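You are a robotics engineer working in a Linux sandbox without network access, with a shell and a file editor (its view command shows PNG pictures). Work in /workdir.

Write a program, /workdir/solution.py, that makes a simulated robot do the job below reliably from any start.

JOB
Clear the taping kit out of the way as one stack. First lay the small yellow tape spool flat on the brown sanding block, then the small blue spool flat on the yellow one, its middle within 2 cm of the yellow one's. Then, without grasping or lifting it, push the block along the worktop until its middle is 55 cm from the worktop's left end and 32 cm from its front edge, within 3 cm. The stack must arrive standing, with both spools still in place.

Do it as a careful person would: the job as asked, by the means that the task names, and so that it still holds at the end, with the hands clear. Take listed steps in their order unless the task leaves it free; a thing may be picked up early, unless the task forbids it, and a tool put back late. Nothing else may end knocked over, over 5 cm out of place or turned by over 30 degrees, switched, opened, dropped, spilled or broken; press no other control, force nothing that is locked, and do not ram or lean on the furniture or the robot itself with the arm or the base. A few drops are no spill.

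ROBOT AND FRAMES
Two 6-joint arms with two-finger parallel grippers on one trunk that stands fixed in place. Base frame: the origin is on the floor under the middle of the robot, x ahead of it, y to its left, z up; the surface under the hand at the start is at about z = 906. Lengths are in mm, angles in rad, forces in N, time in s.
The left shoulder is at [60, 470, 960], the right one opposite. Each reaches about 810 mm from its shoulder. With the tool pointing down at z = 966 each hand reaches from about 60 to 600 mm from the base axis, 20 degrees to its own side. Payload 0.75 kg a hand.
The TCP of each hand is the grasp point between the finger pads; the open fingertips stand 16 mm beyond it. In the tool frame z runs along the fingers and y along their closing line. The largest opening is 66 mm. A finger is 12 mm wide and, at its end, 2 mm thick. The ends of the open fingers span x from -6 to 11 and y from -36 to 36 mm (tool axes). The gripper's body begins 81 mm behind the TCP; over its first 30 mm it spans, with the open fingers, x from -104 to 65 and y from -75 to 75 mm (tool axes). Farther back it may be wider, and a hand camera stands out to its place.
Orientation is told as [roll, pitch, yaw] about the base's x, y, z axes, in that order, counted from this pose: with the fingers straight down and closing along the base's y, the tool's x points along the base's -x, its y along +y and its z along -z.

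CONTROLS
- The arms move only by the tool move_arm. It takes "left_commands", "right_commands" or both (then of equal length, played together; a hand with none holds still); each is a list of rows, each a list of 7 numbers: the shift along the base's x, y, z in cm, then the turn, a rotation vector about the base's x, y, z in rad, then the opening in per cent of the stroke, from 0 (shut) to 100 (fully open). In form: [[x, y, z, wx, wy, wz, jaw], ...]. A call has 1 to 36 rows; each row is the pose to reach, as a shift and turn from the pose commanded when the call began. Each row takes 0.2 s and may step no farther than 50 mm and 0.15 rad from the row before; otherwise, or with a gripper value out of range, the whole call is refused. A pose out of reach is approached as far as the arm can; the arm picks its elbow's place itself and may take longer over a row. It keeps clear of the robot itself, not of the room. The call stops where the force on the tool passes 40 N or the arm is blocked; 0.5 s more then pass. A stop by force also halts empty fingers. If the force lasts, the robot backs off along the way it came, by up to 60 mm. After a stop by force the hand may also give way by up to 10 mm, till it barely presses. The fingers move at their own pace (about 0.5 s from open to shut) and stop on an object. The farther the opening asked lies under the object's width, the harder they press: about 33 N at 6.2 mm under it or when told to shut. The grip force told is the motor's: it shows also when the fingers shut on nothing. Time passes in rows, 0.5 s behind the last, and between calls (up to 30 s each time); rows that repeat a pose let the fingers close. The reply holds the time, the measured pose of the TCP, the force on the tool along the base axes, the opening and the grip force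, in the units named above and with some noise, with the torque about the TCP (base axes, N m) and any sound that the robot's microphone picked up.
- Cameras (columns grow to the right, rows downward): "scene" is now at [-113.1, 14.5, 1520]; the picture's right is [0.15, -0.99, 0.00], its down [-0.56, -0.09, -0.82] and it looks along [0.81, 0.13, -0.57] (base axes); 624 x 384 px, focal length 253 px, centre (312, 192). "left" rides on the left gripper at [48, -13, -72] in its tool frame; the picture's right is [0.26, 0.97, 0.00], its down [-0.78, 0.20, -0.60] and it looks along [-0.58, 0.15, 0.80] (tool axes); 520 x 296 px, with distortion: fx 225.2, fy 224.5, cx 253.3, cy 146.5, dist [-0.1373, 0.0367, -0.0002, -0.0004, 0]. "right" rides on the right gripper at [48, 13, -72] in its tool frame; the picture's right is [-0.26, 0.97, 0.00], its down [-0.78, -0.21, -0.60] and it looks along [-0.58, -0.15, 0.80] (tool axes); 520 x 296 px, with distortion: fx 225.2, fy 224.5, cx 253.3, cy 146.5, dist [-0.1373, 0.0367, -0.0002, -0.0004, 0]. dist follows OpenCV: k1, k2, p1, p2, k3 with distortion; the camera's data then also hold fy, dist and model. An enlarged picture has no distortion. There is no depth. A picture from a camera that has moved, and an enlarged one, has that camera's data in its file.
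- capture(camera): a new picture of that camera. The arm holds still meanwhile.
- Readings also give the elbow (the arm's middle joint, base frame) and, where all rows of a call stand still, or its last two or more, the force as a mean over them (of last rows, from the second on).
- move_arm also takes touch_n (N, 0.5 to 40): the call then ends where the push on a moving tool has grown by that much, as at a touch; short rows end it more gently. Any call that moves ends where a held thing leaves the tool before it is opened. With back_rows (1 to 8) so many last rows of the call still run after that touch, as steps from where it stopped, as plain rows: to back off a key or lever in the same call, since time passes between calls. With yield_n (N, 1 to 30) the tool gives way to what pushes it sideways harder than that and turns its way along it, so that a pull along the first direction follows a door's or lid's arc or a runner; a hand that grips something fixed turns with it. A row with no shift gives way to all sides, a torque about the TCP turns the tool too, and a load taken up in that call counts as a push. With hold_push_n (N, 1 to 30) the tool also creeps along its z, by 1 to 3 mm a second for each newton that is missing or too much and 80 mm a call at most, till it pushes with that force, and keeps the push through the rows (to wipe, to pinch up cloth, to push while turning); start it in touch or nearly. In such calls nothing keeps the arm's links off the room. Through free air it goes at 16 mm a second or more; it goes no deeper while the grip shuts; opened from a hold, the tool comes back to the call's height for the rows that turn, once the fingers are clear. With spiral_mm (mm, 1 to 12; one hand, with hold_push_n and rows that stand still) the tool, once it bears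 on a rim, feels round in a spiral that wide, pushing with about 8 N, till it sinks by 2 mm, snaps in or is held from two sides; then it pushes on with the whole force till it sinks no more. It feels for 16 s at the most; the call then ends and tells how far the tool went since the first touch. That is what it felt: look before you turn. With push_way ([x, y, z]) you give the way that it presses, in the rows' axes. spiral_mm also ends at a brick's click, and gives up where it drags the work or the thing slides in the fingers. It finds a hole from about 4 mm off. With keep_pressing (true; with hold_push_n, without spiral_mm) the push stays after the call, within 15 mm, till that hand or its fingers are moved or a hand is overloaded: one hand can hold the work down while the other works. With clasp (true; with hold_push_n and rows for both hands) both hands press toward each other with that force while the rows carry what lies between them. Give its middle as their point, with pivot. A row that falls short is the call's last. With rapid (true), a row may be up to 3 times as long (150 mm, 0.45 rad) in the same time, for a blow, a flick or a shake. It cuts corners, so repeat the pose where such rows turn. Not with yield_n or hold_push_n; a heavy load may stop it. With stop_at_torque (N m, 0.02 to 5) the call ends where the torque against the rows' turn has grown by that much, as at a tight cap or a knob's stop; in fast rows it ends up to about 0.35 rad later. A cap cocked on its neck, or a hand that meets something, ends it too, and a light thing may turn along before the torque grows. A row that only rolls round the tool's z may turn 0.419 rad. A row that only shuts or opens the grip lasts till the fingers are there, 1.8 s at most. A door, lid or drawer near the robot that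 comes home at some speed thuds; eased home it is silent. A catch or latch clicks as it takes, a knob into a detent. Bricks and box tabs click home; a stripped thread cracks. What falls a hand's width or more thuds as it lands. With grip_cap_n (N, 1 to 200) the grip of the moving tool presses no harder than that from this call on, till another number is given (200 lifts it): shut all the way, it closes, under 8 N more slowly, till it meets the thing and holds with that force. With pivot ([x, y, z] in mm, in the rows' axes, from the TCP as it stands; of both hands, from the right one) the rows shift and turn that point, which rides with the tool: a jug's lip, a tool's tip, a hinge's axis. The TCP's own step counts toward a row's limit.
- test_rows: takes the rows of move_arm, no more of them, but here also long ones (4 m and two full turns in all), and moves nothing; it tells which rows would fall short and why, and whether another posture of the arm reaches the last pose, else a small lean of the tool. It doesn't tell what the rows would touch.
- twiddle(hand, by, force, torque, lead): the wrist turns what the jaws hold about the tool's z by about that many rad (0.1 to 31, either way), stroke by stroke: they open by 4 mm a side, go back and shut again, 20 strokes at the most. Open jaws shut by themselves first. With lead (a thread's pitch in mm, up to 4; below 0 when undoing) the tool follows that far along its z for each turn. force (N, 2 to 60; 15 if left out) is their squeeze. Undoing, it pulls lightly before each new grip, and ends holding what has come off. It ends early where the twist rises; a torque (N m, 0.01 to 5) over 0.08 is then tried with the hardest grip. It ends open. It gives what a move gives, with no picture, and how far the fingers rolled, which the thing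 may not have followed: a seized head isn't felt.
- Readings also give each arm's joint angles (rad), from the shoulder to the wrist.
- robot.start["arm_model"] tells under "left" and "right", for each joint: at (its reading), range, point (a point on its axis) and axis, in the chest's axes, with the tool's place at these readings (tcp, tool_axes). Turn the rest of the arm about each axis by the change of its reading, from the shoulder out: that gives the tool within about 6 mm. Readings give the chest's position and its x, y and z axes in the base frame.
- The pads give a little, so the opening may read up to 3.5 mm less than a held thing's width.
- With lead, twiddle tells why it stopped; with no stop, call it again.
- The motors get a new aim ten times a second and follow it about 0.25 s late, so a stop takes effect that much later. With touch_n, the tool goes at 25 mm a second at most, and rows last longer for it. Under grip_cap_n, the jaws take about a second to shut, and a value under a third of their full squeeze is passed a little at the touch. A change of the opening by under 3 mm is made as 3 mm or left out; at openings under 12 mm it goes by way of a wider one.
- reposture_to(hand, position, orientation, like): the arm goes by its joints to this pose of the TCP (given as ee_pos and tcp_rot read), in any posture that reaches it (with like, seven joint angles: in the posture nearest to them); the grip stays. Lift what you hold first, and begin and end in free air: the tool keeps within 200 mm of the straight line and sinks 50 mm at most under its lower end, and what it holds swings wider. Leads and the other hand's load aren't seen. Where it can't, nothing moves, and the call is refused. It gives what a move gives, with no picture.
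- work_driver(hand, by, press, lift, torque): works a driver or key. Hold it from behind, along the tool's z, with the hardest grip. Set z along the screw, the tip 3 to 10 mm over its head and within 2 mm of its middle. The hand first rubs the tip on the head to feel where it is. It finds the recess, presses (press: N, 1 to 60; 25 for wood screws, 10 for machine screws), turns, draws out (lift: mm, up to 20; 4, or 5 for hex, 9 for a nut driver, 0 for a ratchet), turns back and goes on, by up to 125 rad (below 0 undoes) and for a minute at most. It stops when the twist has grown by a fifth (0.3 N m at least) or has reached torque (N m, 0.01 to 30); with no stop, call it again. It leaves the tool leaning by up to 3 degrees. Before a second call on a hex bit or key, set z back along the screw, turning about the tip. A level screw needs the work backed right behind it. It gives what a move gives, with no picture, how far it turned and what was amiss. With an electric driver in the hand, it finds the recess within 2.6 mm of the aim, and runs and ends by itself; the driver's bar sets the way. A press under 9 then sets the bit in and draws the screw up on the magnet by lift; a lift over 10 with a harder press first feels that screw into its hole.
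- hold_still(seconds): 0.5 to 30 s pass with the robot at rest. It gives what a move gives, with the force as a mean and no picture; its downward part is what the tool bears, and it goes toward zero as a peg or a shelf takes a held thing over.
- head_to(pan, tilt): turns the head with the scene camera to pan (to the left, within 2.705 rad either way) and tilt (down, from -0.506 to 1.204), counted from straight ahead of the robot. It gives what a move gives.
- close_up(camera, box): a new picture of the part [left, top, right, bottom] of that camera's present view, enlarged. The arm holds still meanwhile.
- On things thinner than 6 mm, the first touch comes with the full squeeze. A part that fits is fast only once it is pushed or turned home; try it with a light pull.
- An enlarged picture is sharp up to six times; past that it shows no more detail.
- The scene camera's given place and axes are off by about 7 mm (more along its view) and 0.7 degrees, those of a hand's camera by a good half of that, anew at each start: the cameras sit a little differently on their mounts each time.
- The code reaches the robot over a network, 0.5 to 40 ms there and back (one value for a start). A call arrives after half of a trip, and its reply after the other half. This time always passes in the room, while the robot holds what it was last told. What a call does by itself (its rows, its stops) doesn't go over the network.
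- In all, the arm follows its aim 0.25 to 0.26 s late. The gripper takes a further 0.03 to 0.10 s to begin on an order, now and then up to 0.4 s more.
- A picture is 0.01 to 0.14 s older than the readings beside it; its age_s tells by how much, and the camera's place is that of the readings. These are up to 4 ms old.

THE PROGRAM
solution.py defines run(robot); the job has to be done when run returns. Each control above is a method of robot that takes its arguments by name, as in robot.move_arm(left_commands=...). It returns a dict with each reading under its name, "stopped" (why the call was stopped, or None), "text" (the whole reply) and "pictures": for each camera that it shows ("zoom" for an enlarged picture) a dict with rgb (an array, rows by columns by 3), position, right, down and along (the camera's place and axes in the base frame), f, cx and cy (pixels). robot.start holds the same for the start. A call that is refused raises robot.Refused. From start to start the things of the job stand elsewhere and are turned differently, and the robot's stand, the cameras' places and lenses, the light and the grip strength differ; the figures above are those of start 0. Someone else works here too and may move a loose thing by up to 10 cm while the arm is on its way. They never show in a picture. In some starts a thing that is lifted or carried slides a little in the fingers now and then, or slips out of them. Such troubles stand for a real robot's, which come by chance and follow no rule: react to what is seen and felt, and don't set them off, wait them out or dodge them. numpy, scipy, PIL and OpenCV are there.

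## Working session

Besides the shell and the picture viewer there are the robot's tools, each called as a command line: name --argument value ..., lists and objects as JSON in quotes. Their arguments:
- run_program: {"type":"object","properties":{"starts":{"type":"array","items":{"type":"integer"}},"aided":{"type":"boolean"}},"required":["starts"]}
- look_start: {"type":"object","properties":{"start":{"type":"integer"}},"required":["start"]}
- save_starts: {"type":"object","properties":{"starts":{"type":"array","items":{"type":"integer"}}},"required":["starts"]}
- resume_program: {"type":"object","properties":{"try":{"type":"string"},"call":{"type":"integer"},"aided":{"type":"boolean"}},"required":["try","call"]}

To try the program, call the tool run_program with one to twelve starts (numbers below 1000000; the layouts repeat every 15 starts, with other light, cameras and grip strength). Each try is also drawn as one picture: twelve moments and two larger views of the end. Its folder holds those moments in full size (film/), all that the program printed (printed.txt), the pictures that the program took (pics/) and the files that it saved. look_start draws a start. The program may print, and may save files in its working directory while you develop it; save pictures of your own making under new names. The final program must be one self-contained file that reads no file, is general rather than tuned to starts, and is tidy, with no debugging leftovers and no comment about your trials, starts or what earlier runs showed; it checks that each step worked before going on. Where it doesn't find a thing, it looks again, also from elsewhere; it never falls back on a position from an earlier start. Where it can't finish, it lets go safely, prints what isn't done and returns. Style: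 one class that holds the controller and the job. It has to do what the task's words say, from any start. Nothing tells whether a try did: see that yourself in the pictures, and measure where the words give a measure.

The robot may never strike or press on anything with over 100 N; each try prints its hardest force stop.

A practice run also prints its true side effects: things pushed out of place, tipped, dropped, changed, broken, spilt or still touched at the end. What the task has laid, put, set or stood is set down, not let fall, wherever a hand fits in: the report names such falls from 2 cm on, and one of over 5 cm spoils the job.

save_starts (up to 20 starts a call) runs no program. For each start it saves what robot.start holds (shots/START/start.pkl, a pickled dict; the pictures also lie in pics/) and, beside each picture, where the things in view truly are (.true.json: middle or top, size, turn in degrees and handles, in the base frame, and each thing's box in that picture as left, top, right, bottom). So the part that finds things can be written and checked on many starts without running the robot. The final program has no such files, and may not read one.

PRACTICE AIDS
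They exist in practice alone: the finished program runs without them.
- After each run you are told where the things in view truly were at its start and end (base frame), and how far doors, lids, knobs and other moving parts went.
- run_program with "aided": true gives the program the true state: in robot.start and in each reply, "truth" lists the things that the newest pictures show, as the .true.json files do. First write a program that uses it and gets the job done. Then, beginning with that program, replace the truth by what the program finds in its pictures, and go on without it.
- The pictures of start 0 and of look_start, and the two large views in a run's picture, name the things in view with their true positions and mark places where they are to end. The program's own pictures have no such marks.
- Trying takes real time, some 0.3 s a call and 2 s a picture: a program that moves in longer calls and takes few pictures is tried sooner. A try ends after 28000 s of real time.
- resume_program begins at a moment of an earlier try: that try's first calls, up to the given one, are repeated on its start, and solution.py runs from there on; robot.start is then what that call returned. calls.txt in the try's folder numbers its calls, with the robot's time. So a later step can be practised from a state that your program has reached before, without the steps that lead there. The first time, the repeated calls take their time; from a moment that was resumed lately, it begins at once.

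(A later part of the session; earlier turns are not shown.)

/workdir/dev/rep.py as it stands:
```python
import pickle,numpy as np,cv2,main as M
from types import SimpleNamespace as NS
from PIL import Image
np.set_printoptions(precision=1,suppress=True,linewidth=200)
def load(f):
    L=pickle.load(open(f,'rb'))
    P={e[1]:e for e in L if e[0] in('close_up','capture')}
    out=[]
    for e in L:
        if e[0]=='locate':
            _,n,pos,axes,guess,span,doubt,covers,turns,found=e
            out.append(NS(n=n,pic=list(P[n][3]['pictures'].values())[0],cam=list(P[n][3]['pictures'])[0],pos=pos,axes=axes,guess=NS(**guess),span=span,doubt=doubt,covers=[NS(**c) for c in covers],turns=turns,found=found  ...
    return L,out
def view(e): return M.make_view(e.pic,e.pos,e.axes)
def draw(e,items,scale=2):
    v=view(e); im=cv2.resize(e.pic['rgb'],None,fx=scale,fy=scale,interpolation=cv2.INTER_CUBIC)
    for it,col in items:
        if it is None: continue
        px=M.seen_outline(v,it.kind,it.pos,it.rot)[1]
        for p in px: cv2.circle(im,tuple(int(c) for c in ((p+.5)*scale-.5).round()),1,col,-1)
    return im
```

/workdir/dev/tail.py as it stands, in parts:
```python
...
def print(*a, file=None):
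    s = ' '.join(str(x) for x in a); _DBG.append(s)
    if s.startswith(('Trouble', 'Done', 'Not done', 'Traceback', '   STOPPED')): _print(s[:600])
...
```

run_program --starts '[67,74,75,76,77,78]' --aided true

```text
start 67: the program ran to its end; ended at 192 s after 137 calls; force stops 0; side effects: none; picture: runs/022_start67/film.png
truly, at the start (base frame, mm): thread seal tape spool middle [299.0, -142.0, 913.0], turned 27.0 degrees; sanding block middle [400.0, -100.0, 921.0], turned -90.0 degrees; thread seal tape spool middle [297.0, 102.0, 913.0], turned 126.0 degrees; microfibre cloth middle [438.0, -511.0, 922.0], its own corners [[482.0, -439.0, 909.0], [520.0, -534.0, 913.0], [456.0, -631.0, 922.0], [428.0, -465.0, 931.0]], 43% lying open; far left unit top drawer middle [466.0, 141.0, 759.0], slid to 0.0 (shut 0.0, open 420.0)
truly, at the end (base frame, mm): thread seal tape spool middle [546.0, -97.0, 943.0], turned 28.0 degrees; sanding block middle [548.0, -97.0, 921.0], turned -82.0 degrees; thread seal tape spool middle [547.0, -97.0, 958.0], turned 75.0 degrees; microfibre cloth middle [438.0, -511.0, 922.0], its own corners [[482.0, -439.0, 909.0], [520.0, -534.0, 913.0], [456.0, -631.0, 922.0], [428.0, -465.0, 931.0]], 43% lying open; inner left unit top drawer middle [457.0, -535.0, 759.0], slid to 0.0 (shut 0.0, open 420.0)
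truly, parts that move: far left unit top drawer slides from 0 (shut) to 420 (open) mm: 0 at the start, 0 to 0 on the way, 0 at the end; inner left unit top drawer slides from 0 (shut) to 420 (open) mm: 0 at the start, 0 to 0 on the way, 0 at the end; far left unit second drawer slides from 0 (shut) to 420 (open) mm: 0 at the start, 0 to 0 on the way, 0 at the end
Trouble INJECTED drop blue 42
Trouble: the blue spool is not in the fingers.
Done: the stack stands 553 mm from the left end and 320 mm from the front.

start 74: the program ran to its end; ended at 173 s after 136 calls; force stops 0; side effects: none; picture: runs/022_start74/film.png
truly, at the start (base frame, mm): thread seal tape spool middle [394.0, -106.0, 913.0], turned 142.0 degrees; sanding block middle [400.0, 150.0, 921.0], turned -90.0 degrees; thread seal tape spool middle [397.0, 431.0, 913.0], turned 35.0 degrees; microfibre cloth middle [438.0, -261.0, 922.0], its own corners [[482.0, -189.0, 909.0], [520.0, -284.0, 913.0], [456.0, -381.0, 922.0], [428.0, -215.0, 931.0]], 43% lying open; tool box left catch middle [542.0, -788.0, 1028.0], turned to 0.0 degrees (shut 0.0, open 100.0)
truly, at the end (base frame, mm): thread seal tape spool middle [547.0, 157.0, 943.0], turned 164.0 degrees; sanding block middle [551.0, 157.0, 921.0], turned -86.0 degrees; thread seal tape spool middle [547.0, 156.0, 958.0], turned -2.0 degrees; microfibre cloth middle [438.0, -261.0, 922.0], its own corners [[482.0, -189.0, 909.0], [520.0, -284.0, 913.0], [456.0, -381.0, 922.0], [428.0, -215.0, 931.0]], 43% lying open; far left unit top drawer middle [466.0, 391.0, 759.0], slid to 0.0 (shut 0.0, open 420.0)
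truly, parts that move: tool box left catch turns from 0 (shut) to 100 (open) degrees: 0 at the start, 0 to 0 on the way, 0 at the end; far left unit top drawer slides from 0 (shut) to 420 (open) mm: 0 at the start, 0 to 0 on the way, 0 at the end; inner left unit top drawer slides from 0 (shut) to 420 (open) mm: 0 at the start, 0 to 0 on the way, 0 at the end; inner left unit second drawer slides from 0 (shut) to 420 (open) mm: 0 at the start, 0 to 0 on the way, 0 at the end; far left unit second drawer slides from 0 (shut) to 420 (open) mm: 0 at the start, 0 to 0 on the way, 0 at the end
Trouble INJECTED drop blue 25
Trouble: the blue spool is not in the fingers.
Done: the stack stands 551 mm from the left end and 323 mm from the front.

start 75: the program ran to its end; ended at 1009 s after 984 calls; force stops 0; side effects: seal tape doesn't lie flat; picture: runs/022_start75/film.png
truly, at the start (base frame, mm): thread seal tape spool middle [371.0, -124.0, 913.0], turned -45.0 degrees; sanding block middle [450.0, 150.0, 921.0], turned -90.0 degrees; thread seal tape spool middle [533.0, 278.0, 913.0], turned 135.0 degrees; microfibre cloth middle [488.0, -261.0, 922.0], its own corners [[532.0, -189.0, 909.0], [570.0, -284.0, 913.0], [506.0, -381.0, 922.0], [478.0, -215.0, 931.0]], 43% lying open; far left unit top drawer middle [516.0, 391.0, 759.0], slid to 0.0 (shut 0.0, open 420.0)
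truly, at the end (base frame, mm): thread seal tape spool middle [449.0, 152.0, 943.0], turned -14.0 degrees; sanding block middle [450.0, 150.0, 921.0], turned -90.0 degrees; thread seal tape spool middle [484.0, 210.0, 932.0], turned 125.0 degrees; microfibre cloth middle [488.0, -261.0, 922.0], its own corners [[532.0, -189.0, 909.0], [570.0, -284.0, 913.0], [506.0, -381.0, 922.0], [478.0, -215.0, 931.0]], 43% lying open
truly, parts that move: far left unit top drawer slides from 0 (shut) to 420 (open) mm: 0 at the start, 0 to 0 on the way, 0 at the end; inner left unit top drawer slides from 0 (shut) to 420 (open) mm: 0 at the start, 0 to 0 on the way, 0 at the end; inner left unit second drawer slides from 0 (shut) to 420 (open) mm: 0 at the start, 0 to 0 on the way, 0 at the end; far left unit second drawer slides from 0 (shut) to 420 (open) mm: 0 at the start, 0 to 0 on the way, 0 at the end; tool box left catch turns from 0 (shut) to 100 (open) degrees: 0 at the start, 0 to 0 on the way, 0 at the end
Trouble INJECTED drop blue 76
Trouble: the blue spool is not in the fingers.
Trouble: not to be seen: blue spool.
Trouble: not to be seen: blue spool.
Trouble: not to be seen: blue spool.
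Trouble: not to be seen: blue spool.
Trouble: not to be seen: blue spool.
Trouble: not to be seen: blue spool.
Trouble: not to be seen: blue spool.
Trouble: not to be seen: blue spool.
Trouble: not to be seen: blue spool.
Trouble: not to be seen: blue spool.
Trouble: not to be seen: blue spool.
Trouble: not to be seen: blue spool.
Trouble: not to be seen: blue spool.
Trouble: not to be seen: blue spool.
Trouble: not to be seen: blue spool.
Trouble: not to be seen: blue spool.
Trouble: not to be seen: blue spool.
Not done: the blue spool is not on the yellow one, and the block is not pushed.

start 76: the program ran to its end; ended at 245 s after 175 calls; force stops 0; side effects: none; picture: runs/022_start76/film.png
truly, at the start (base frame, mm): thread seal tape spool middle [305.0, -216.0, 913.0], turned 35.0 degrees; sanding block middle [400.0, -100.0, 921.0], turned -90.0 degrees; thread seal tape spool middle [402.0, 110.0, 913.0], turned -60.0 degrees; far left unit top drawer middle [466.0, 141.0, 759.0], slid to 0.0 (shut 0.0, open 420.0); microfibre cloth middle [438.0, -511.0, 922.0], its own corners [[482.0, -439.0, 909.0], [520.0, -534.0, 913.0], [456.0, -631.0, 922.0], [428.0, -465.0, 931.0]], 43% lying open
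truly, at the end (base frame, mm): thread seal tape spool middle [547.0, -89.0, 943.0], turned 33.0 degrees; sanding block middle [548.0, -91.0, 921.0], turned -93.0 degrees; thread seal tape spool middle [546.0, -85.0, 958.0], turned -45.0 degrees; microfibre cloth middle [438.0, -511.0, 922.0], its own corners [[482.0, -439.0, 909.0], [520.0, -534.0, 913.0], [456.0, -631.0, 922.0], [428.0, -465.0, 931.0]], 43% lying open; inner left unit top drawer middle [457.0, -535.0, 759.0], slid to 0.0 (shut 0.0, open 420.0)
truly, parts that move: far left unit top drawer slides from 0 (shut) to 420 (open) mm: 0 at the start, 0 to 0 on the way, 0 at the end; inner left unit top drawer slides from 0 (shut) to 420 (open) mm: 0 at the start, 0 to 0 on the way, 0 at the end; far left unit second drawer slides from 0 (shut) to 420 (open) mm: 0 at the start, 0 to 0 on the way, 0 at the end
Trouble INJECTED drop blue 71
Trouble: the blue spool is not in the fingers.
Done: the stack stands 547 mm from the left end and 319 mm from the front.

start 77: the program ran to its end; ended at 334 s after 243 calls; force stops 0; side effects: none; picture: runs/022_start77/film.png
truly, at the start (base frame, mm): thread seal tape spool middle [383.0, 19.0, 913.0], turned -144.0 degrees; sanding block middle [450.0, 150.0, 921.0], turned -90.0 degrees; thread seal tape spool middle [406.0, 365.0, 913.0], turned -14.0 degrees; microfibre cloth middle [488.0, -261.0, 922.0], its own corners [[532.0, -189.0, 909.0], [570.0, -284.0, 913.0], [506.0, -381.0, 922.0], [478.0, -215.0, 931.0]], 43% lying open; far left unit top drawer middle [516.0, 391.0, 759.0], slid to 0.0 (shut 0.0, open 420.0)
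truly, at the end (base frame, mm): thread seal tape spool middle [593.0, 153.0, 943.0], turned -108.0 degrees; sanding block middle [599.0, 158.0, 921.0], turned -85.0 degrees; thread seal tape spool middle [595.0, 152.0, 958.0], turned -165.0 degrees; microfibre cloth middle [488.0, -261.0, 922.0], its own corners [[532.0, -189.0, 909.0], [570.0, -284.0, 913.0], [506.0, -381.0, 922.0], [478.0, -215.0, 931.0]], 43% lying open
truly, parts that move: far left unit top drawer slides from 0 (shut) to 420 (open) mm: 0 at the start, 0 to 0 on the way, 0 at the end; inner left unit top drawer slides from 0 (shut) to 420 (open) mm: 0 at the start, 0 to 0 on the way, 0 at the end; far left unit second drawer slides from 0 (shut) to 420 (open) mm: 0 at the start, 0 to 0 on the way, 0 at the end
Trouble INJECTED drop blue 22
Trouble: the blue spool is not in the fingers.
Trouble: the hand does not see the blue spool where it was.
Trouble: the hand does not see the blue spool where it was.
Done: the stack stands 550 mm from the left end and 320 mm from the front.

start 78: the program ran to its end; ended at 236 s after 165 calls; force stops 0; side effects: none; picture: runs/022_start78/film.png
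truly, at the start (base frame, mm): thread seal tape spool middle [334.0, 7.0, 913.0], turned -92.0 degrees; sanding block middle [450.0, 100.0, 921.0], turned -90.0 degrees; thread seal tape spool middle [477.0, 246.0, 913.0], turned 138.0 degrees; far left unit top drawer middle [516.0, 341.0, 759.0], slid to 0.0 (shut 0.0, open 420.0); microfibre cloth middle [488.0, -311.0, 922.0], its own corners [[532.0, -239.0, 909.0], [570.0, -334.0, 913.0], [506.0, -431.0, 922.0], [478.0, -265.0, 931.0]], 43% lying open
truly, at the end (base frame, mm): thread seal tape spool middle [601.0, 107.0, 943.0], turned -77.0 degrees; sanding block middle [601.0, 106.0, 921.0], turned -92.0 degrees; thread seal tape spool middle [601.0, 107.0, 958.0], turned 149.0 degrees; microfibre cloth middle [488.0, -311.0, 922.0], its own corners [[532.0, -239.0, 909.0], [570.0, -334.0, 913.0], [506.0, -431.0, 922.0], [478.0, -265.0, 931.0]], 43% lying open
truly, parts that move: far left unit top drawer slides from 0 (shut) to 420 (open) mm: 0 at the start, 0 to 0 on the way, 0 at the end; inner left unit top drawer slides from 0 (shut) to 420 (open) mm: 0 at the start, 0 to 0 on the way, 0 at the end; far left unit second drawer slides from 0 (shut) to 420 (open) mm: 0 at the start, 0 to 0 on the way, 0 at the end
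Trouble INJECTED drop blue 56
Trouble: the blue spool is not in the fingers.
Done: the stack stands 549 mm from the left end and 321 mm from the front.
```

```bash
cd /workdir/dev && cat > tl.sh <<'E'
#!/bin/bash
awk '/INJECTED/{f=1} f' ../runs/$1/debug.txt | grep -v "glide" | grep -E "^>|Trouble|locate ($3)|truth|things" | cut -c1-150 | sed "s/'thread', //g; s/'sandin', //" | uniq | head -${2:-20}
E
chmod +x tl.sh; ./tl.sh 022_start75 200 "blue" | grep -v ": None" | head -14; grep -A12 -m1 "look_from_hand" ../runs/022_start75/debug.txt | uniq | cut -c1-150; grep -A12 -m2 "look_from_hand" ../runs/022_start75/debug.txt | tail -13 | uniq | cut -c1-150; echo; ./tl.sh 022_start77 60 "blue" | grep -v "span 26"
```

```text
Trouble INJECTED drop blue 76
      truth 78 [([449.0, 152.0, 943.0], 0, ''), ([450.0, 150.0, 921.0], 0, -90.0), ([484.0, 210.0, 932.0], 52, '')]
Trouble: the blue spool is not in the fingers.
> put_aside call 80 t 102.9 left
> let_go call 81 t 103.6 left
> look call 84 t 111.2
> look_from_hand call 127 t 140.8 left
> look_from_hand call 132 t 152.5 right
   things {'yellow': [473.1, 158.3, 935.0], 'block': [456.6, 153.1, 936.0]} to go [149.6   3.5]
Trouble: not to be seen: blue spool.
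> look call 136 t 163.0
> look_from_hand call 180 t 193.4 left
> look_from_hand call 185 t 205.0 right
   things {'yellow': [473.3, 158.0, 935.0], 'block': [456.7, 153.1, 936.0]} to go [149.5   3.4]
> look_from_hand call 127 t 140.8 left
     glide 128 left to [ 323.8  259.2 1066. ] len 295 err [-3.7 -1.  -0.6] rot 0.3 F 6 open 66.0
   locate block pic129 span 42: [449.5 150.9 937.5] d [ 3.8 -2.4  0.2] tilt [-0.4  0.3] yaw 92.0 q 0.86
   locate blue pic130 span 36: None
   locate blue pic130 span 26: None
   locate blue pic130 span 36: None
   locate blue pic130 span 26: None
> look_from_hand call 132 t 152.5 right
     glide 133 right to [ 317.7  -65.  1066. ] len 419 err [-0.2 -0.2 -5.3] rot 1.1 F 22 open 66.0
   locate block pic134 span 42: [453.2 152.5 933.6] d [ 2.6 -0.3 -1.4] tilt [0.5 0.7] yaw 88.9 q 0.86
     glide 136 right to [ 230. -470. 1120.] len 418 err [-0.2 -0.9  5.6] rot 0.8 F 8 open 66.0
   things {'yellow': [473.1, 158.3, 935.0], 'block': [456.6, 153.1, 936.0]} to go [149.6   3.5]
Trouble: not to be seen: blue spool.
> look call 136 t 163.0
   locate yellow pic139 span 36: [457.3 153.  950.6] d [-17.2  -3.8  19.6] tilt [ 0.3 -0.2] yaw 24.3 q 1.00
   locate block pic140 span 22: [457.1 151.  935.8] d [10.1 -0.1  4.8] tilt [-0.  0.] yaw 89.4 q 0.98
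   locate yellow pic143 span 36: [472.7 153.2 940.5] d [-5.4 -2.4  9.5] tilt [ 0.8 -0.7] yaw 6.0 q 1.00
   locate block pic144 span 22: [460.2 148.1 936.7] d [ 9.  -0.8  5.7] tilt [-0.1  0.1] yaw 89.3 q 0.99
   locate blue pic147 span 36: None
   locate blue pic147 span 26: None

Trouble INJECTED drop blue 22
      truth 58 [([449.0, 151.0, 943.0], 0, ''), ([450.0, 150.0, 921.0], 0, -90.0), ([432.0, 184.0, 954.0], 24, '')]
Trouble: the blue spool is not in the fingers.
> put_aside call 60 t 68.5 left
> let_go call 61 t 69.2 left
> look call 64 t 76.8
   locate blue pic66 span 36: [443.7 189.  959.6] d [-28.6  -7.4  28.6] tilt [-10.6  20.7] yaw 2.7 q 0.98
   things {'blue': [443.5, 188.9, 959.8], 'yellow': [461.4, 153.3, 950.5], 'block': [461.0, 152.1, 936.0]} to go [148.9   8.5]
> shift_spool call 68 t 76.8 blue yellow
> take call 68 t 76.8 left blue yaw -62 pitch 0.15
   locate blue pic70 span 42: [431.3 181.2 959.9] d [ 0.1 -2.1 -1.1] tilt [-12.8  20.2] yaw 2.6 q 1.00
   locate blue pic72 span 14: [429.  182.1 961.3] d [-2.3  0.9  1.4] tilt [-12.7  20.6] yaw 2.7 q 1.00
   locate blue pic77 span 8: [428.6 182.4 962. ] d [-0.4  0.3  0.7] tilt [-12.5  20.8] yaw 2.8 q 1.00
   locate blue pic80 span 6: [428.1 182.4 961.6] d [-0.5 -0.  -0.4] tilt [-12.4  21. ] yaw 2.8 q 1.00
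      truth 82 [([449.0, 151.0, 943.0], 0, ''), ([450.0, 150.0, 921.0], 0, -90.0), ([433.0, 185.0, 971.0], 24, '')]
   locate blue pic83 span 8: [428.4 183.5 979.7] d [-0.3  0.1 -0. ] tilt [-12.2  20.1] yaw 2.6 q 1.00
> lay_down call 83 t 104.2 left worktop yaw -31 pitch 0.15
      truth 84 [([449.0, 151.0, 943.0], 0, ''), ([450.0, 150.0, 921.0], 0, -90.0), ([434.0, 183.0, 982.0], 25, '')]
   locate blue pic85 span 8: [429.7 181.5 989.9] d [-0.  0.  0.] tilt [-12.6  20.4] yaw 2.7 q 1.00
      truth 86 [([449.0, 151.0, 943.0], 0, ''), ([450.0, 150.0, 921.0], 0, -90.0), ([377.0, 267.0, 984.0], 25, '')]
   locate blue pic87 span 8: [372.3 264.  991.4] d [ 0.  -0.  -0.2] tilt [-22.   11.7] yaw 33.5 q 0.99
      truth 88 [([449.0, 151.0, 943.0], 0, ''), ([450.0, 150.0, 921.0], 0, -90.0), ([376.0, 269.0, 931.0], 5, '')]
      truth 89 [([449.0, 151.0, 943.0], 0, ''), ([450.0, 150.0, 921.0], 0, -90.0), ([377.0, 268.0, 917.0], 5, '')]
> let_go call 89 t 112.1 left
      truth 90 [([449.0, 151.0, 943.0], 0, ''), ([450.0, 150.0, 921.0], 0, -90.0), ([376.0, 269.0, 913.0], 0, '')]
> look call 93 t 120.6
   locate blue pic95 span 36: [387.8 271.9 920.4] d [  9.5   4.9 -10.6] tilt [ 0.5 -0.1] yaw 25.5 q 0.99
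   things {'blue': [387.7, 271.9, 920.5], 'yellow': [461.5, 153.2, 950.5], 'block': [461.0, 152.2, 936.0]} to go [148.9   8.5]
> take call 97 t 120.6 left blue yaw -5 pitch 0.15
   locate blue pic99 span 42: [373.4 263.7 920.4] d [ 1.1 -1.6 -1.9] tilt [1.7 0.9] yaw 25.5 q 0.95
   locate blue pic101 span 14: [374.8 265.2 920.8] d [-1.5  0.  -0. ] tilt [-0.5 -0. ] yaw 25.5 q 0.98
   locate blue pic103 span 8: [374.2 265.2 921.1] d [-0.3 -0.   0.3] tilt [-0.3 -0.2] yaw 25.5 q 0.99
   locate blue pic105 span 6: [373.9 265.1 921.4] d [-0.2  0.   0.2] tilt [-0.2 -0. ] yaw 25.5 q 0.98
      truth 106 [([449.0, 151.0, 943.0], 0, ''), ([450.0, 150.0, 921.0], 0, -90.0), ([376.0, 271.0, 914.0], 0, '')]
      truth 107 [([449.0, 151.0, 943.0], 0, ''), ([450.0, 150.0, 921.0], 0, -90.0), ([377.0, 269.0, 937.0], 0, '')]
   locate blue pic108 span 8: [375.2 265.  945. ] d [1.  0.1 2.2] tilt [-0.   0.1] yaw 25.2 q 0.96
> lay_on call 108 t 133.0 left yellow yaw -38 pitch 0.15
      truth 109 [([449.0, 151.0, 943.0], 0, ''), ([450.0, 150.0, 921.0], 0, -90.0), ([381.0, 258.0, 972.0], 0, '')]
   locate blue pic110 span 8: [378.6 253.5 980. ] d [-0.  0.  0.] tilt [-0.3  0.5] yaw 23.1 q 0.89
      truth 111 [([449.0, 151.0, 943.0], 0, ''), ([450.0, 150.0, 921.0], 0, -90.0), ([450.0, 152.0, 969.0], 1, '')]
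   locate blue pic112 span 8: [447.9 147.8 977.2] d [-0.1  0.   0.2] tilt [ 0.4 -0.2] yaw -6.8 q 1.00
      truth 113 [([449.0, 151.0, 944.0], 1, ''), ([450.0, 150.0, 921.0], 0, -90.0), ([452.0, 149.0, 959.0], 1, '')]
   locate blue pic114 span 8: [449.4 145.3 967.2] d [ 0.   0.1 -0. ] tilt [-0.4  0.4] yaw -7.7 q 0.99
> let_go call 114 t 139.7 left
      truth 115 [([449.0, 151.0, 943.0], 0, ''), ([450.0, 150.0, 921.0], 0, -90.0), ([452.0, 149.0, 958.0], 0, '')]
> look call 118 t 149.1
   locate blue pic120 span 36: [464.9 151.6 964.6] d [-34.9  -7.6  33.6] tilt [ 0.5 -0.1] yaw 19.3 q 0.99
   things {'blue': [464.5, 151.5, 965.0], 'yellow': [461.7, 153.0, 950.5], 'block': [461.1, 152.1, 936.0]} to go [148.8   8.6]
> push call 122 t 149.1
      truth 128 [([482.0, 151.0, 943.0], 0, ''), ([486.0, 154.0, 921.0], 0, -74.0), ([537.0, 201.0, 917.0], 7, '')]
      truth 129 [([483.0, 151.0, 943.0], 0, ''), ([487.0, 154.0, 921.0], 0, -74.0), ([537.0, 202.0, 913.0], 0, '')]
      truth 137 [([518.0, 162.0, 943.0], 0, ''), ([523.0, 164.0, 921.0], 0, -74.0), ([569.0, 212.0, 913.0], 0, '')]
      truth 138 [([519.0, 162.0, 943.0], 0, ''), ([523.0, 164.0, 921.0], 0, -74.0), ([569.0, 212.0, 913.0], 0, '')]
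      truth 144 [([556.0, 174.0, 943.0], 0, ''), ([560.0, 176.0, 921.0], 0, -74.0), ([606.0, 223.0, 913.0], 0, '')]
> look call 148 t 203.4
   locate blue pic150 span 36: None
```

```bash
cd /workdir/dev && awk '/> push call 122/{f=1} f' ../runs/022_start77/debug.txt | head -18 | cut -c1-170; python - <<'E'
from rep import *
L,E=load('../runs/022_start77/log.pkl')
for e in L:
    if e[0]=='move_arm' and 125<=e[1]<=129:
        r=e[3]; rows=np.array(e[2]['left_commands'])
        print(e[1],len(rows),'t',r['time_s'],'pos',r['left_ee_pos'],'F',r['left_wrist_force'],'M',r['left_moment'],[l for l in r['text'].split('\n') if 'sound' in l.lower() or 'thud' in l.lower()])
        if e[1]==128: print((rows[:,:3]*10).round(1).tolist())
E
ls ../runs/022_start77 ../runs/022_start77/film
```

```text
> push call 122 t 149.1
   stroke left way [115.   9.] in -0 tool -15 offset -1.6 travel [38. -1.]
     glide 123 left to [ 368.6  153.6 1003.9] len 365 err [-1.1  1.7 -5.1] rot 1.1 F 15 open 65.9
   locate block pic124 span 40: [444.6 145.6 936. ] d [-2.7  0.2 -0.8] tilt [0.8 1.3] yaw 91.4 q 1.00
   stroke left way [115.   9.] in -0 tool -15 offset -1.6 travel [38. -1.]
     glide 126 left to [380.4 146.  945.1] len 57 err [ 0.2  3.2 -0.1] rot 0.3 F 7 open 0.0
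     glide 127 left to [393.  142.7 923.7] len 25 err [ 0.5 -0.4  1. ] rot 0.4 F 10 open 0.0
      truth 128 [('thread', [482.0, 151.0, 943.0], 0, ''), ('sandin', [486.0, 154.0, 921.0], 0, -74.0), ('thread', [537.0, 201.0, 917.0], 7, '')]
     glide 128 left to [445.1 142.1 923.7] len 52 err [-1.2  1.1 -1.9] rot 0.5 F 17 open 0.0
      truth 129 [('thread', [483.0, 151.0, 943.0], 0, ''), ('sandin', [487.0, 154.0, 921.0], 0, -74.0), ('thread', [537.0, 202.0, 913.0], 0, '')]
     glide 129 left to [417.9 146.1 949.3] len 38 err [ 0.6 -0.8  1.9] rot 0.3 F 16 open 0.0
     glide 130 left to [ 404.7  152.8 1003.9] len 55 err [-0.8 -0.1 -0.4] rot 0.5 F 9 open 65.9
   locate block pic131 span 24: [482.2 150.3 938. ] d [-1.   4.3  1.1] tilt [-0.4 -0.4] yaw 106.5 q 1.00
   stroke left way [78.  4.] in 17 tool 2 offset 5.3 travel [37. 13.]
     glide 132 left to [ 402.   142.1 1004.5] len 11 err [ 0.5  0.7 -0.8] rot 0.4 F 17 open 65.9
   locate block pic133 span 24: [479.8 149.1 934.6] d [-2.  -0.9 -2.9] tilt [0.8 0. ] yaw 106.3 q 0.99
   stroke left way [79.  5.] in 16 tool 1 offset 5.0 travel [37. 12.]
     glide 135 left to [416.3 138.1 943.8] len 62 err [-0.   1.2  0.7] rot 0.1 F 7 open 0.0
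125 1 t 158.2 pos [366.1, 153.4, 1010.1] F [-5.0, 6.7, -2.7] M [-0.07, 0.05, -0.03] []
126 7 t 160.1 pos [378.1, 150.4, 955.0] F [-0.3, -0.9, 6.8] M [0.24, 0.19, 0.17] []
127 6 t 161.8 pos [391.0, 143.5, 934.8] F [-6.7, 7.5, 1.5] M [0.28, 0.19, 0.18] []
128 13 t 164.9 pos [441.5, 144.3, 931.9] F [-12.1, 11.4, -1.1] M [-0.07, -0.12, -0.06] []
[[1.8, -0.2, -0.2], [6.4, -0.2, -0.3], [11.0, -0.2, -0.3], [15.5, -0.1, -0.4], [20.0, 0.0, -0.5], [24.5, 0.3, -0.6], [29.0, 0.5, -0.8], [33.4, 0.9, -1.0], [37.9, 1.1, -1.1], [42.4, 1.1, -1.2], [47.0, 1.1, -1.2], [49.7, 1.1, -1.2], [50.8, 1.1, -1.2]]
129 6 t 166.7 pos [416.1, 146.5, 961.3] F [11.5, -11.2, -1.9] M [-0.26, -0.21, -0.13] []
../runs/022_start77:
calls.txt
debug.txt
film
film.png
log.pkl
pics
printed.txt
solution.py

../runs/022_start77/film:
00_0s.png
01_8s.png
02_39s.png
03_61s.png
04_91s.png
05_115s.png
06_149s.png
07_188s.png
08_220s.png
09_240s.png
10_298s.png
11_334s.png
```

```bash
cd /workdir; ls; ls dev; wc dev/main.py; sed -n 1,420p dev/main.py
```

```text
dev
pics
runs
shots
solution.py
start0
a.png
an1.py
an10.py
an2.py
an3.py
an4.py
an5.py
an6.py
an7.py
an8.py
an9.py
b.png
build.sh
drift.py
ends.py
faults.py
fext.py
fext2.py
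hues.pkl
hues.py
kin.py
m0.png
m1.png
m2.png
main.py
main_011.py
main_016.py
main_021.py
mo.py
mont.py
regress.py
rep.py
rows77.pkl
shifts.py
show.py
slides.py
stats.py
strokes.npy
strokes.py
sum.sh
t40.py
t44.py
t_survey.py
tail.py
tblue.py
tfing.py
tl.sh
tlean.py
toff.py
tyaw.py
vis.py
 1144  7125 57460 dev/main.py
"""Stack the two tape spools on the sanding block, then push the stack to its place.

The head camera tells where the things and the worktop's edges are.  Each grasp, set-down and
push is steered by the hand's own camera, which is calibrated against the fingertips and against
the level tops of the things.  Lengths are in mm and angles in rad.  The pose of a thing is the
middle of its top face ("pos") with its axes as the columns of a matrix ("rot").
"""
import itertools
from types import SimpleNamespace

import cv2
import numpy as np
from scipy.ndimage import gaussian_filter1d, map_coordinates
from scipy.optimize import least_squares
from scipy.spatial.transform import Rotation

# The job and its things.
FROM_LEFT, FROM_FRONT = 550.0, 320.0
NAMES = {"yellow": "yellow spool", "blue": "blue spool", "block": "sanding block"}
ROUNDS = 20
TOP = 906.0
SPOOL_R, TAPE_R, HOLE_R, SPOOL_H, FLANGE = 27.0, 25.0, 12.7, 14.5, 1.0
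BLOCK, BLOCK_ROUNDING = np.array([110.0, 62.0, 30.0]), 3.4
CLUTTER_H = 58.0
LEVEL = 0.12
SLANTS = (0.35, 0.75, 1.0, 1.2, 1.35)

# Hue range and least saturation of each thing and of a sheen on it, and the mix of R, G, B that sets it off.
HUES = {"yellow": (36, 66, 0.48), "blue": (200, 245, 0.35), "block": (12, 36, 0.3)}
SHEEN = 0.25
TINTS = {"yellow": (-0.5, 1.5, -1.0), "blue": (-0.7, -0.3, 1.0), "block": (1.0, 0.0, -1.0),
         "tape": (0.0, 0.0, 1.0), "fingers": (-0.33, -0.34, -0.33)}

# The robot.  Points of the hand are given in the tool frame.
UP = np.array([0.0, 0.0, 1.0])
TOOL_DOWN = np.diag([-1.0, 1.0, -1.0])
JOINTS = [0, 1, 3, 4, 5, 6]
GRIP = np.array([3.0, 0.0, 10.0])
TIP_NEAR, TIP_FAR = np.array([8.3, 0.0, 16.0]), np.array([-1.3, 0.0, 16.0])
HAND_SIGHT = np.array([-0.35, 0.0, 0.94])
OPEN, SHUT = 100.0, 0.0
SQUEEZE = 18.0
WRIST_REACH = 572.0
PITCHES = (0.15, 0.3, 0.42, 0.52, 0.6)
PARKS = (((230.0, 470.0, 1120.0), 0.0), ((400.0, 490.0, 1230.0), 0.5))
HEAD_TURNS = ((0.0, 0.0), (-0.55, 0.0), (0.55, 0.0), (0.0, 0.35), (0.0, -0.35))

# Distances of the work.
LOOK_BACK = 105.0
TIP_CLEARANCE = 3.0
CARRY_CLEARANCE = 13.0
PUSH_HEIGHT, PUSH_RUN_UP, STROKE, LAST_STRETCH = 14.0, 14.0, 38.0, 34.0
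PUSH_SLEWS, PUSH_PITCHES = (0.26, 0.7, 1.1, 1.5, 1.9), (0.55, 0.65)
FRICTION_RADIUS, STEERING_ANGLE, STEERING_LENGTH = 19.0, 0.45, 60.0


def unit(v):
    return v / np.linalg.norm(v, axis=-1, keepdims=True)


def turn(vector):
    return Rotation.from_rotvec(vector).as_matrix()


def turn_vector(matrix):
    return Rotation.from_matrix(matrix).as_rotvec()


def angle_between(a, b):
    return np.linalg.norm(turn_vector(a @ b.T))


def level_turn(normal):
    """The least turn that stands this normal upright."""
    return Rotation.align_vectors([UP], [normal])[0].as_matrix()


def heading(yaw):
    return np.array([np.cos(yaw), np.sin(yaw), 0.0])


def bearing(v):
    return np.arctan2(v[1], v[0])


def wrap(angle, period=2 * np.pi):
    return (angle + period / 2) % period - period / 2


def apart(a, b):
    """Distance along the worktop."""
    return np.linalg.norm((np.asarray(a) - b)[..., :2], axis=-1)


def tool_rot(yaw, pitch):
    """Tool axes with the fingers leaning forward by pitch, toward yaw."""
    return turn(yaw * UP) @ turn([0.0, -pitch, 0.0]) @ TOOL_DOWN


def yaw_and_pitch(rot):
    return bearing(-rot[:, 0]), np.arcsin(-rot[2, 0])


def thing(kind, pos, rot=np.eye(3)):
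    return SimpleNamespace(kind=kind, pos=np.array(pos, float), rot=rot)


def tilt_of(item):
    return np.arccos(np.clip(item.rot[2, 2], -1, 1))


# ---------------------------------------------------------------- arm model

def forward(arm, q):
    """TCP, tool axes, and the axis and a point of each joint."""
    rot, shift, axes, points = np.eye(3), np.zeros(3), [], []
    turns = turn(arm.axes * (q - arm.zero)[:, None])
    for axis, point, step in zip(arm.axes, arm.points, turns):
        axes.append(rot @ axis)
        points.append(rot @ point + shift)
        shift = shift + rot @ (point - step @ point)
        rot = rot @ step
    return rot @ arm.tcp + shift, rot @ arm.tool, np.array(axes), np.array(points)


def inverse(arm, pos, rot, q):
    for _ in range(40):
        tcp, tool, axes, points = forward(arm, q)
        error = np.r_[pos - tcp, 200 * turn_vector(rot @ tool.T)]
        if np.linalg.norm(error) < 0.02:
            break
        jac = np.vstack([np.cross(axes, tcp - points).T, 200 * axes.T])
        step = np.linalg.solve(jac.T @ jac + 9 * np.eye(6), jac.T @ error)
        q = q + step / max(1.0, np.abs(step).max() / 0.2)
    return q


def command_for(arm, q, drag):
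    """The pose to command so that the soft joints come to rest at q.

    drag tells for each joint, from -1 to 1, which way it was last driven against its friction.
    """
    points = forward(arm, q)[3]
    lever = 0.6 * apart(points[4], points[1]) + 0.4 * apart(points[2], points[1]) + 15
    friction = np.array([3.0, 10.2 + 0.025 * lever, 7.0, 2.4, 3.5, 2.5])
    sag = np.array([0.0, -0.055 * lever, 0.0, 0.0, 0.0, 0.0])
    return forward(arm, q + (drag * friction + sag) / 1000)[:2]


def hand_points():
    """Points on the open fingers, the camera and the front of the gripper's body."""
    fingers = [(x, side * y, 16 - s) for s in range(0, 71, 7) for side in (-1, 1)
               for x in (-2 - 0.3 * s, 9 + 0.22 * s) for y in (33, 36 + 0.45 * s)]
    body = itertools.product((-104, -60, -20, 25, 65), range(-75, 76, 25), [-81])
    return np.array([*fingers, *body, (55, -20, -70), (55, 20, -70)]) - GRIP


def shut_finger_points():
    """Points on the four edges of the shut fingers, the tips' far corners first."""
    return np.array([tip + (taper * s, side * (2.7 + 0.45 * s), -s) for s in range(0, 71, 2)
                     for tip, taper in ((TIP_FAR, -0.33), (TIP_NEAR, 0.22)) for side in (-1, 1)]) - GRIP


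def columns(item):
    """Points that cover the top of a thing."""
    if item.kind == "block":
        grid = itertools.product(np.linspace(-0.5, 0.5, 15), np.linspace(-0.5, 0.5, 9), [0])
        local = np.array(list(grid)) * BLOCK
    else:
        local = np.array([r * heading(a) for r in (10, 19, SPOOL_R) for a in np.arange(24) * np.pi / 12])
    return item.pos + local @ item.rot.T


def clearance(points, tops):
    """Least distance of the points from upright columns with these tops."""
    gap = points[:, None] - tops[None]
    gap[..., 2] = np.maximum(gap[..., 2], 0)
    return np.linalg.norm(gap, axis=-1).min(initial=1e3)


# ---------------------------------------------------------------- pictures

def camera_axes(picture):
    return Rotation.from_matrix([picture["right"], picture["down"], picture["along"]]).as_matrix()


def touching(mask, seeds):
    """The connected parts of the mask that hold a seed."""
    labels = cv2.connectedComponents(mask.astype(np.uint8))[1]
    return np.isin(labels, labels[mask & seeds])


def make_view(picture, pos, axes, near=False):
    """A picture, white-balanced on its bright grey parts, with the camera at this pose."""
    rgb = picture["rgb"].astype(np.float32)
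    bright = rgb.max(axis=2)
    grey = (bright - rgb.min(axis=2) < 0.27 * bright) & (bright > np.percentile(bright, 60))
    rgb /= np.median(rgb[grey], axis=0) if grey.sum() > 100 else 160.0
    hue, sat, value = cv2.split(cv2.cvtColor(cv2.GaussianBlur(rgb, (0, 0), 0.8), cv2.COLOR_RGB2HSV))
    masks = {kind: touching((hue > low) & (hue < high) & (sat > SHEEN) & (value > 0.2), sat > least)
             for kind, (low, high, least) in HUES.items()}
    border = np.pad(np.zeros(np.subtract(hue.shape, 2), bool), 1, constant_values=True)
    masks["fingers"] = touching((value < 0.42) & (sat < 0.35) | (value < 0.12), border)
    masks["coloured"] = (sat > 0.35) & (value > 0.2)
    masks["tape"] = (sat < 0.3) & (value > 0.4)
    return SimpleNamespace(
        pos=pos, axes=axes, near=near, rgb=rgb, masks=masks, size=np.array(rgb.shape[1::-1]),
        focal=np.array([picture["f"], picture.get("fy", picture["f"])]),
        centre=np.array([picture["cx"], picture["cy"]]) - 0.5, dist=picture.get("dist", (0.0, 0.0)))


def distortion(view, xy):
    r2 = np.minimum((xy ** 2).sum(axis=-1, keepdims=True), 4.0)
    return 1 + view.dist[0] * r2 + view.dist[1] * r2 ** 2


def project(view, points):
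    local = (points - view.pos) @ view.axes.T
    xy = local[..., :2] / np.maximum(local[..., 2:], 1.0)
    return view.centre + view.focal * xy * distortion(view, xy)


def on_plane(view, pixels, z):
    seen = xy = (pixels - view.centre) / view.focal
    for _ in range(10):
        xy = seen / distortion(view, xy)
    rays = np.concatenate([xy, np.ones_like(xy[..., :1])], axis=-1) @ view.axes
    return view.pos + rays * (z - view.pos[2]) / np.minimum(rays[..., 2:], -1e-3)


def at_height(eye, point, z):
    """The point moved along the line of sight to this height."""
    return eye + (point - eye) * (z - eye[2]) / (point[..., 2:] - eye[2])


def sample(image, pixels, outside=0.0, order=1):
    return map_coordinates(np.asarray(image, np.float32), [pixels[..., 1], pixels[..., 0]],
                           order=order, cval=outside)


def covered(view, items, margin):
    """The mask of the robot's dark parts and of these things, grown by margin pixels."""
    mask = view.masks["fingers"].astype(np.uint8)
    for item in items:
        top = columns(item)
        height = BLOCK[2] if item.kind == "block" else SPOOL_H
        pixels = project(view, np.vstack([top, top - height * item.rot[:, 2]]))
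        cv2.fillConvexPoly(mask, cv2.convexHull(pixels.round().astype(np.int32)), 1)
    return cv2.dilate(mask, np.ones((2 * margin + 1,) * 2, np.uint8)) > 0


def spool_outline(eye):
    """Edge points with their tangents, outward directions and whether they are on the face in view."""
    if eye[2] < -SPOOL_H / 2:
        points, *rest = spool_outline(eye * (1, 1, -1) - SPOOL_H * UP)
        return points * (1, 1, -1) - SPOOL_H * UP, *rest
    out = np.array([heading(a) for a in np.arange(72) * np.pi / 36])
    along = np.cross(UP, out)
    upper = SPOOL_R * out - FLANGE * np.outer(out @ eye > SPOOL_R, UP)
    lower = SPOOL_R * out - SPOOL_H * UP
    crossing = lower + (eye - lower) * SPOOL_H / (max(eye[2], 1.0) + SPOOL_H)
    seen = np.linalg.norm(crossing[:, :2], axis=1) > SPOOL_R + 2.5
    points = np.vstack([upper, HOLE_R * out[::2], lower[seen]])
    return (points, np.vstack([along, along[::2], along[seen]]),
            np.vstack([out, -out[::2], out[seen]]), np.arange(len(points)) < 108)


def tape_outline(eye):
    """The foot of the white tape on a spool, as far as it faces the eye."""
    out = np.array([heading(bearing(eye) + a) for a in np.linspace(-1.3, 1.3, 53)])
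    return TAPE_R * out + (FLANGE - SPOOL_H) * UP, np.cross(UP, out), out, np.ones(len(out), bool)


def block_outline(eye):
    middle = -BLOCK[2] / 2 * UP
    eye, half, rows = eye - middle, BLOCK / 2 - BLOCK_ROUNDING, []
    for (k, i, j), si, sj in itertools.product(((0, 1, 2), (1, 0, 2), (2, 0, 1)), (-1, 1), (-1, 1)):
        if (si * eye[i] > BLOCK[i] / 2) != (sj * eye[j] > BLOCK[j] / 2):
            along, edge = np.eye(3)[k], np.zeros(3)
            edge[[i, j]] = si * half[i], sj * half[j]
            out = unit(np.cross(along, eye - edge))
            out *= np.sign(si * out[i] + sj * out[j])
            rows += [(middle + edge + s * along + BLOCK_ROUNDING * out, along, out)
                     for s in np.arange(2 - half[k], half[k] - 1.9, 2.5)]
    return (*np.array(rows).transpose(1, 0, 2), np.ones(len(rows), bool))


def finger_outline(_eye):
    rows = []
    for side in (-1, 1):
        near, far = TIP_NEAR + (0, 33 * side, 0), TIP_FAR + (0, 33 * side, 0)
        rows += [(near + s * (far - near), far - near, (0, -side, 1)) for s in np.linspace(0.2, 0.8, 9)]
        far_edge, near_edge = np.array([-0.35, 0.1 * side, -1]), np.array([0.2, 0.44 * side, -1])
        for s in range(2, 25, 2):
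            rows += [(far + s * far_edge, far_edge, (-1, -side, 0)),
                     (near + (0, 2.7 * side, 0) + s * near_edge, near_edge, (1, 0, 0))]
    return (*np.array(rows, float).transpose(1, 0, 2), np.ones(len(rows), bool))


def seen_outline(view, kind, pos, rot):
    """Outline points in the thing's frame, their pixels, outward normals there, and the main ones."""
    outline = {"block": block_outline, "tape": tape_outline, "fingers": finger_outline}.get(kind, spool_outline)
    points, along, out, main = outline((view.pos - pos) @ rot)
    pixels, ahead, beside = (project(view, pos + (points + d) @ rot.T) for d in (0, 0.1 * along, 0.1 * out))
    normals = (ahead - pixels)[:, ::-1] * (1, -1)
    normals *= np.where(((beside - pixels) * normals).sum(axis=1) < 0, -1, 1)[:, None]
    return points, pixels, normals / (np.linalg.norm(normals, axis=1, keepdims=True) + 1e-9), main


def search(view, guess, turns, span, height_span, contrast):
    """The pose near the guess at which the outline best parts the thing's colour from the rest."""
    sight = unit(guess.pos - view.pos)
    distance = np.linalg.norm(guess.pos - view.pos)
    across = unit(np.cross(sight, view.axes[0]))
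    step = max(3 * distance / view.focal[0], span / 14)
    side, deep = (d * np.arange(-round(span / d), round(span / d) + 1) for d in (step, 0.04 * distance))
    shifts = np.array(list(itertools.product(side, side, deep))) @ [across, np.cross(sight, across), sight]
    shifts = shifts[np.abs(shifts[:, 2]) < height_span + step]
    best = (-np.inf,)
    for extra in turns:
        rot = turn(extra) @ guess.rot
        points, _, normals, _ = seen_outline(view, guess.kind, guess.pos, rot)
        pixels = project(view, (guess.pos + shifts)[:, None] + points[::2] @ rot.T)
        inner, outer = (sample(contrast, pixels + d * normals[::2], np.nan, 0) for d in (-2.5, 2.5))
        scores = np.nansum(inner - outer, axis=1)
        if scores.max() > best[0]:
            best = scores.max(), shifts[scores.argmax()], extra
    return np.r_[best[1], best[2], 0.0]


def locate(view, guess, span, doubt, covers=(), turns=((0, 0, 0),)):
    """Fit a thing's outline to the picture.  Gives the thing with its fit's quality, or None.

    span is how far from the guess to search; doubt is the guess's uncertainty sideways, in height,
    in tilt and in yaw; covers are things in front of it; turns are orientations to start from.
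    """
    kind = guess.kind
    own = view.masks[kind]
    tint = view.rgb @ np.float32(TINTS[kind])
    hidden = np.zeros_like(own) if kind == "fingers" else covered(view, covers, 1)
    contrast = cv2.GaussianBlur((own if kind == "fingers" else own * tint).astype(np.float32), (0, 0), 1.3)
    contrast[hidden] = np.nan
    x = search(view, guess, np.array(turns, float), span, 2 * doubt[1], contrast)
    prior = np.r_[np.zeros(3), x[3:]]
    stiffness = 1 / np.r_[np.repeat(doubt, (2, 1, 2, 1)), 0.4] ** 2
    nudges = np.array([0.01] * 3 + [1e-4] * 3 + [0.01])

    def pose(x):
        return guess.pos + x[:3], turn(x[3:6]) @ guess.rot

    def misfit(x):
        pos, rot = pose(x)
        return ((project(view, pos + points @ rot.T) - edges) * normals).sum(axis=1) + x[6]

    for reach in (7, 4.5, 3, 2, 2):
        points, pixels, normals, main = seen_outline(view, kind, *pose(x))
        steps = np.arange(-reach - 2, reach + 2.01, 0.25)
        profiles = sample(tint, pixels[:, None] + steps[:, None] * normals[:, None])
        fall = -4 * gaussian_filter1d(profiles, 3, axis=1, order=1)[:, 8:-8]
        peak = np.clip(fall.argmax(axis=1), 1, fall.shape[1] - 2)
        before, at, after = (fall[np.arange(len(peak)), peak + d] for d in (-1, 0, 1))
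        fine = np.clip((before - after) / np.minimum(before - 2 * at + after, -1e-9), -2, 2)
        edges = pixels + (steps[8 + peak] + fine / 8)[:, None] * normals
        free = np.all([sample(hidden, pixels + d * normals, 1.0) < 0.5 for d in (-3, 0, 3)], axis=0)
        usable = (free & (at > 0.02) & (at >= np.maximum(before, after))
                  & (~main | (sample(own, edges - 2.5 * normals) > 0.5)))
        if reach > 4 and (usable & main).sum() > 40:
            usable &= main
        if usable.sum() < 12:
            return None
        worth = np.where(main, 1.0, 0.5)
        for _ in range(3):
            error = misfit(x)
            jac = np.array([misfit(x + d) - error for d in np.diag(nudges)]).T / nudges
            weights = usable * worth / (1 + (4 * error / reach) ** 2) ** 2
            x = x - np.linalg.solve(jac.T @ (jac * weights[:, None]) + np.diag(stiffness),
                                    jac.T @ (weights * error) + stiffness * (x - prior))
    good = usable & (np.abs(misfit(x)) < 1.0)
    found = thing(kind, *pose(x))
    found.quality = (worth @ good) / (worth @ free)
    return found if found.quality > 0.6 and good.sum() >= 16 else None


def locate_leaning(view, guess, covers):
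    """Fit a spool that may lean any way.  Opposite slants look alike, so each side is tried apart."""
    eye, fits = unit(view.pos - guess.pos), []
    across = unit(np.cross(eye, UP))
    for sector in np.split(np.arange(20) * np.pi / 10, 5):
        normals = [turn(a * eye) @ turn(slant * across) @ eye for a in sector for slant in SLANTS]
        turns = [-turn_vector(level_turn(np.copysign(1, n[2]) * n)) for n in normals]
        fits.append(locate(view, guess, 26, (60, 60, 0.3, 0.001), covers, turns))
    return max(filter(None, fits), key=lambda fit: fit.quality, default=None)


def patches(view, kind):
    """Rough poses of the patches in a wide picture that have this thing's colour and size."""
    count, labels, stats, _ = cv2.connectedComponentsWithStats(view.masks[kind].astype(np.uint8))
    least, most = (60, 175) if kind == "block" else (25, 105)
    for label in 1 + np.argsort(-stats[1:count, cv2.CC_STAT_AREA]):
        points = on_plane(view, np.argwhere(labels == label)[:, ::-1].astype(float), TOP + 25)
        middle, sides, degrees = cv2.minAreaRect(points[:, :2].astype(np.float32))
        if len(points) >= 12 and least < max(sides) < most and 100 < middle[0] < 900:
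            yaw = np.radians(degrees + 90 * (sides[1] > sides[0]))
            yield thing(kind, [*middle, TOP + 25], turn(yaw * UP))


def trace_line(view, origin, yaw, offsets, extent, slack, crease=False):
    """Points of the first long straight edge (or dark crease) that is met going out toward yaw."""
    offsets, spans = np.arange(*offsets, 1.0), np.arange(*extent, 6.0)
    grid = origin + offsets[:, None, None] * heading(yaw) + spans[:, None] * heading(yaw + np.pi / 2)
    pixels = project(view, grid)
    shade = np.log(sample(view.rgb.mean(axis=2), pixels, 1.0) + 0.02)
    blocked = sample(view.masks["coloured"] | (view.rgb.max(axis=2) < 0.3), pixels, 1.0)
    if crease:
        response = 400 * gaussian_filter1d(shade, 14, axis=0, order=2)
    else:
        response = -8 * gaussian_filter1d(shade, 2, axis=0, order=1)
    response[gaussian_filter1d(blocked, 14 if crease else 3, axis=0) > 0.02] = 0
    rows, cols = np.meshgrid(np.arange(len(offsets)), np.arange(len(spans)), indexing="ij")
    slopes = np.arange(-slack, slack, 0.005)
```

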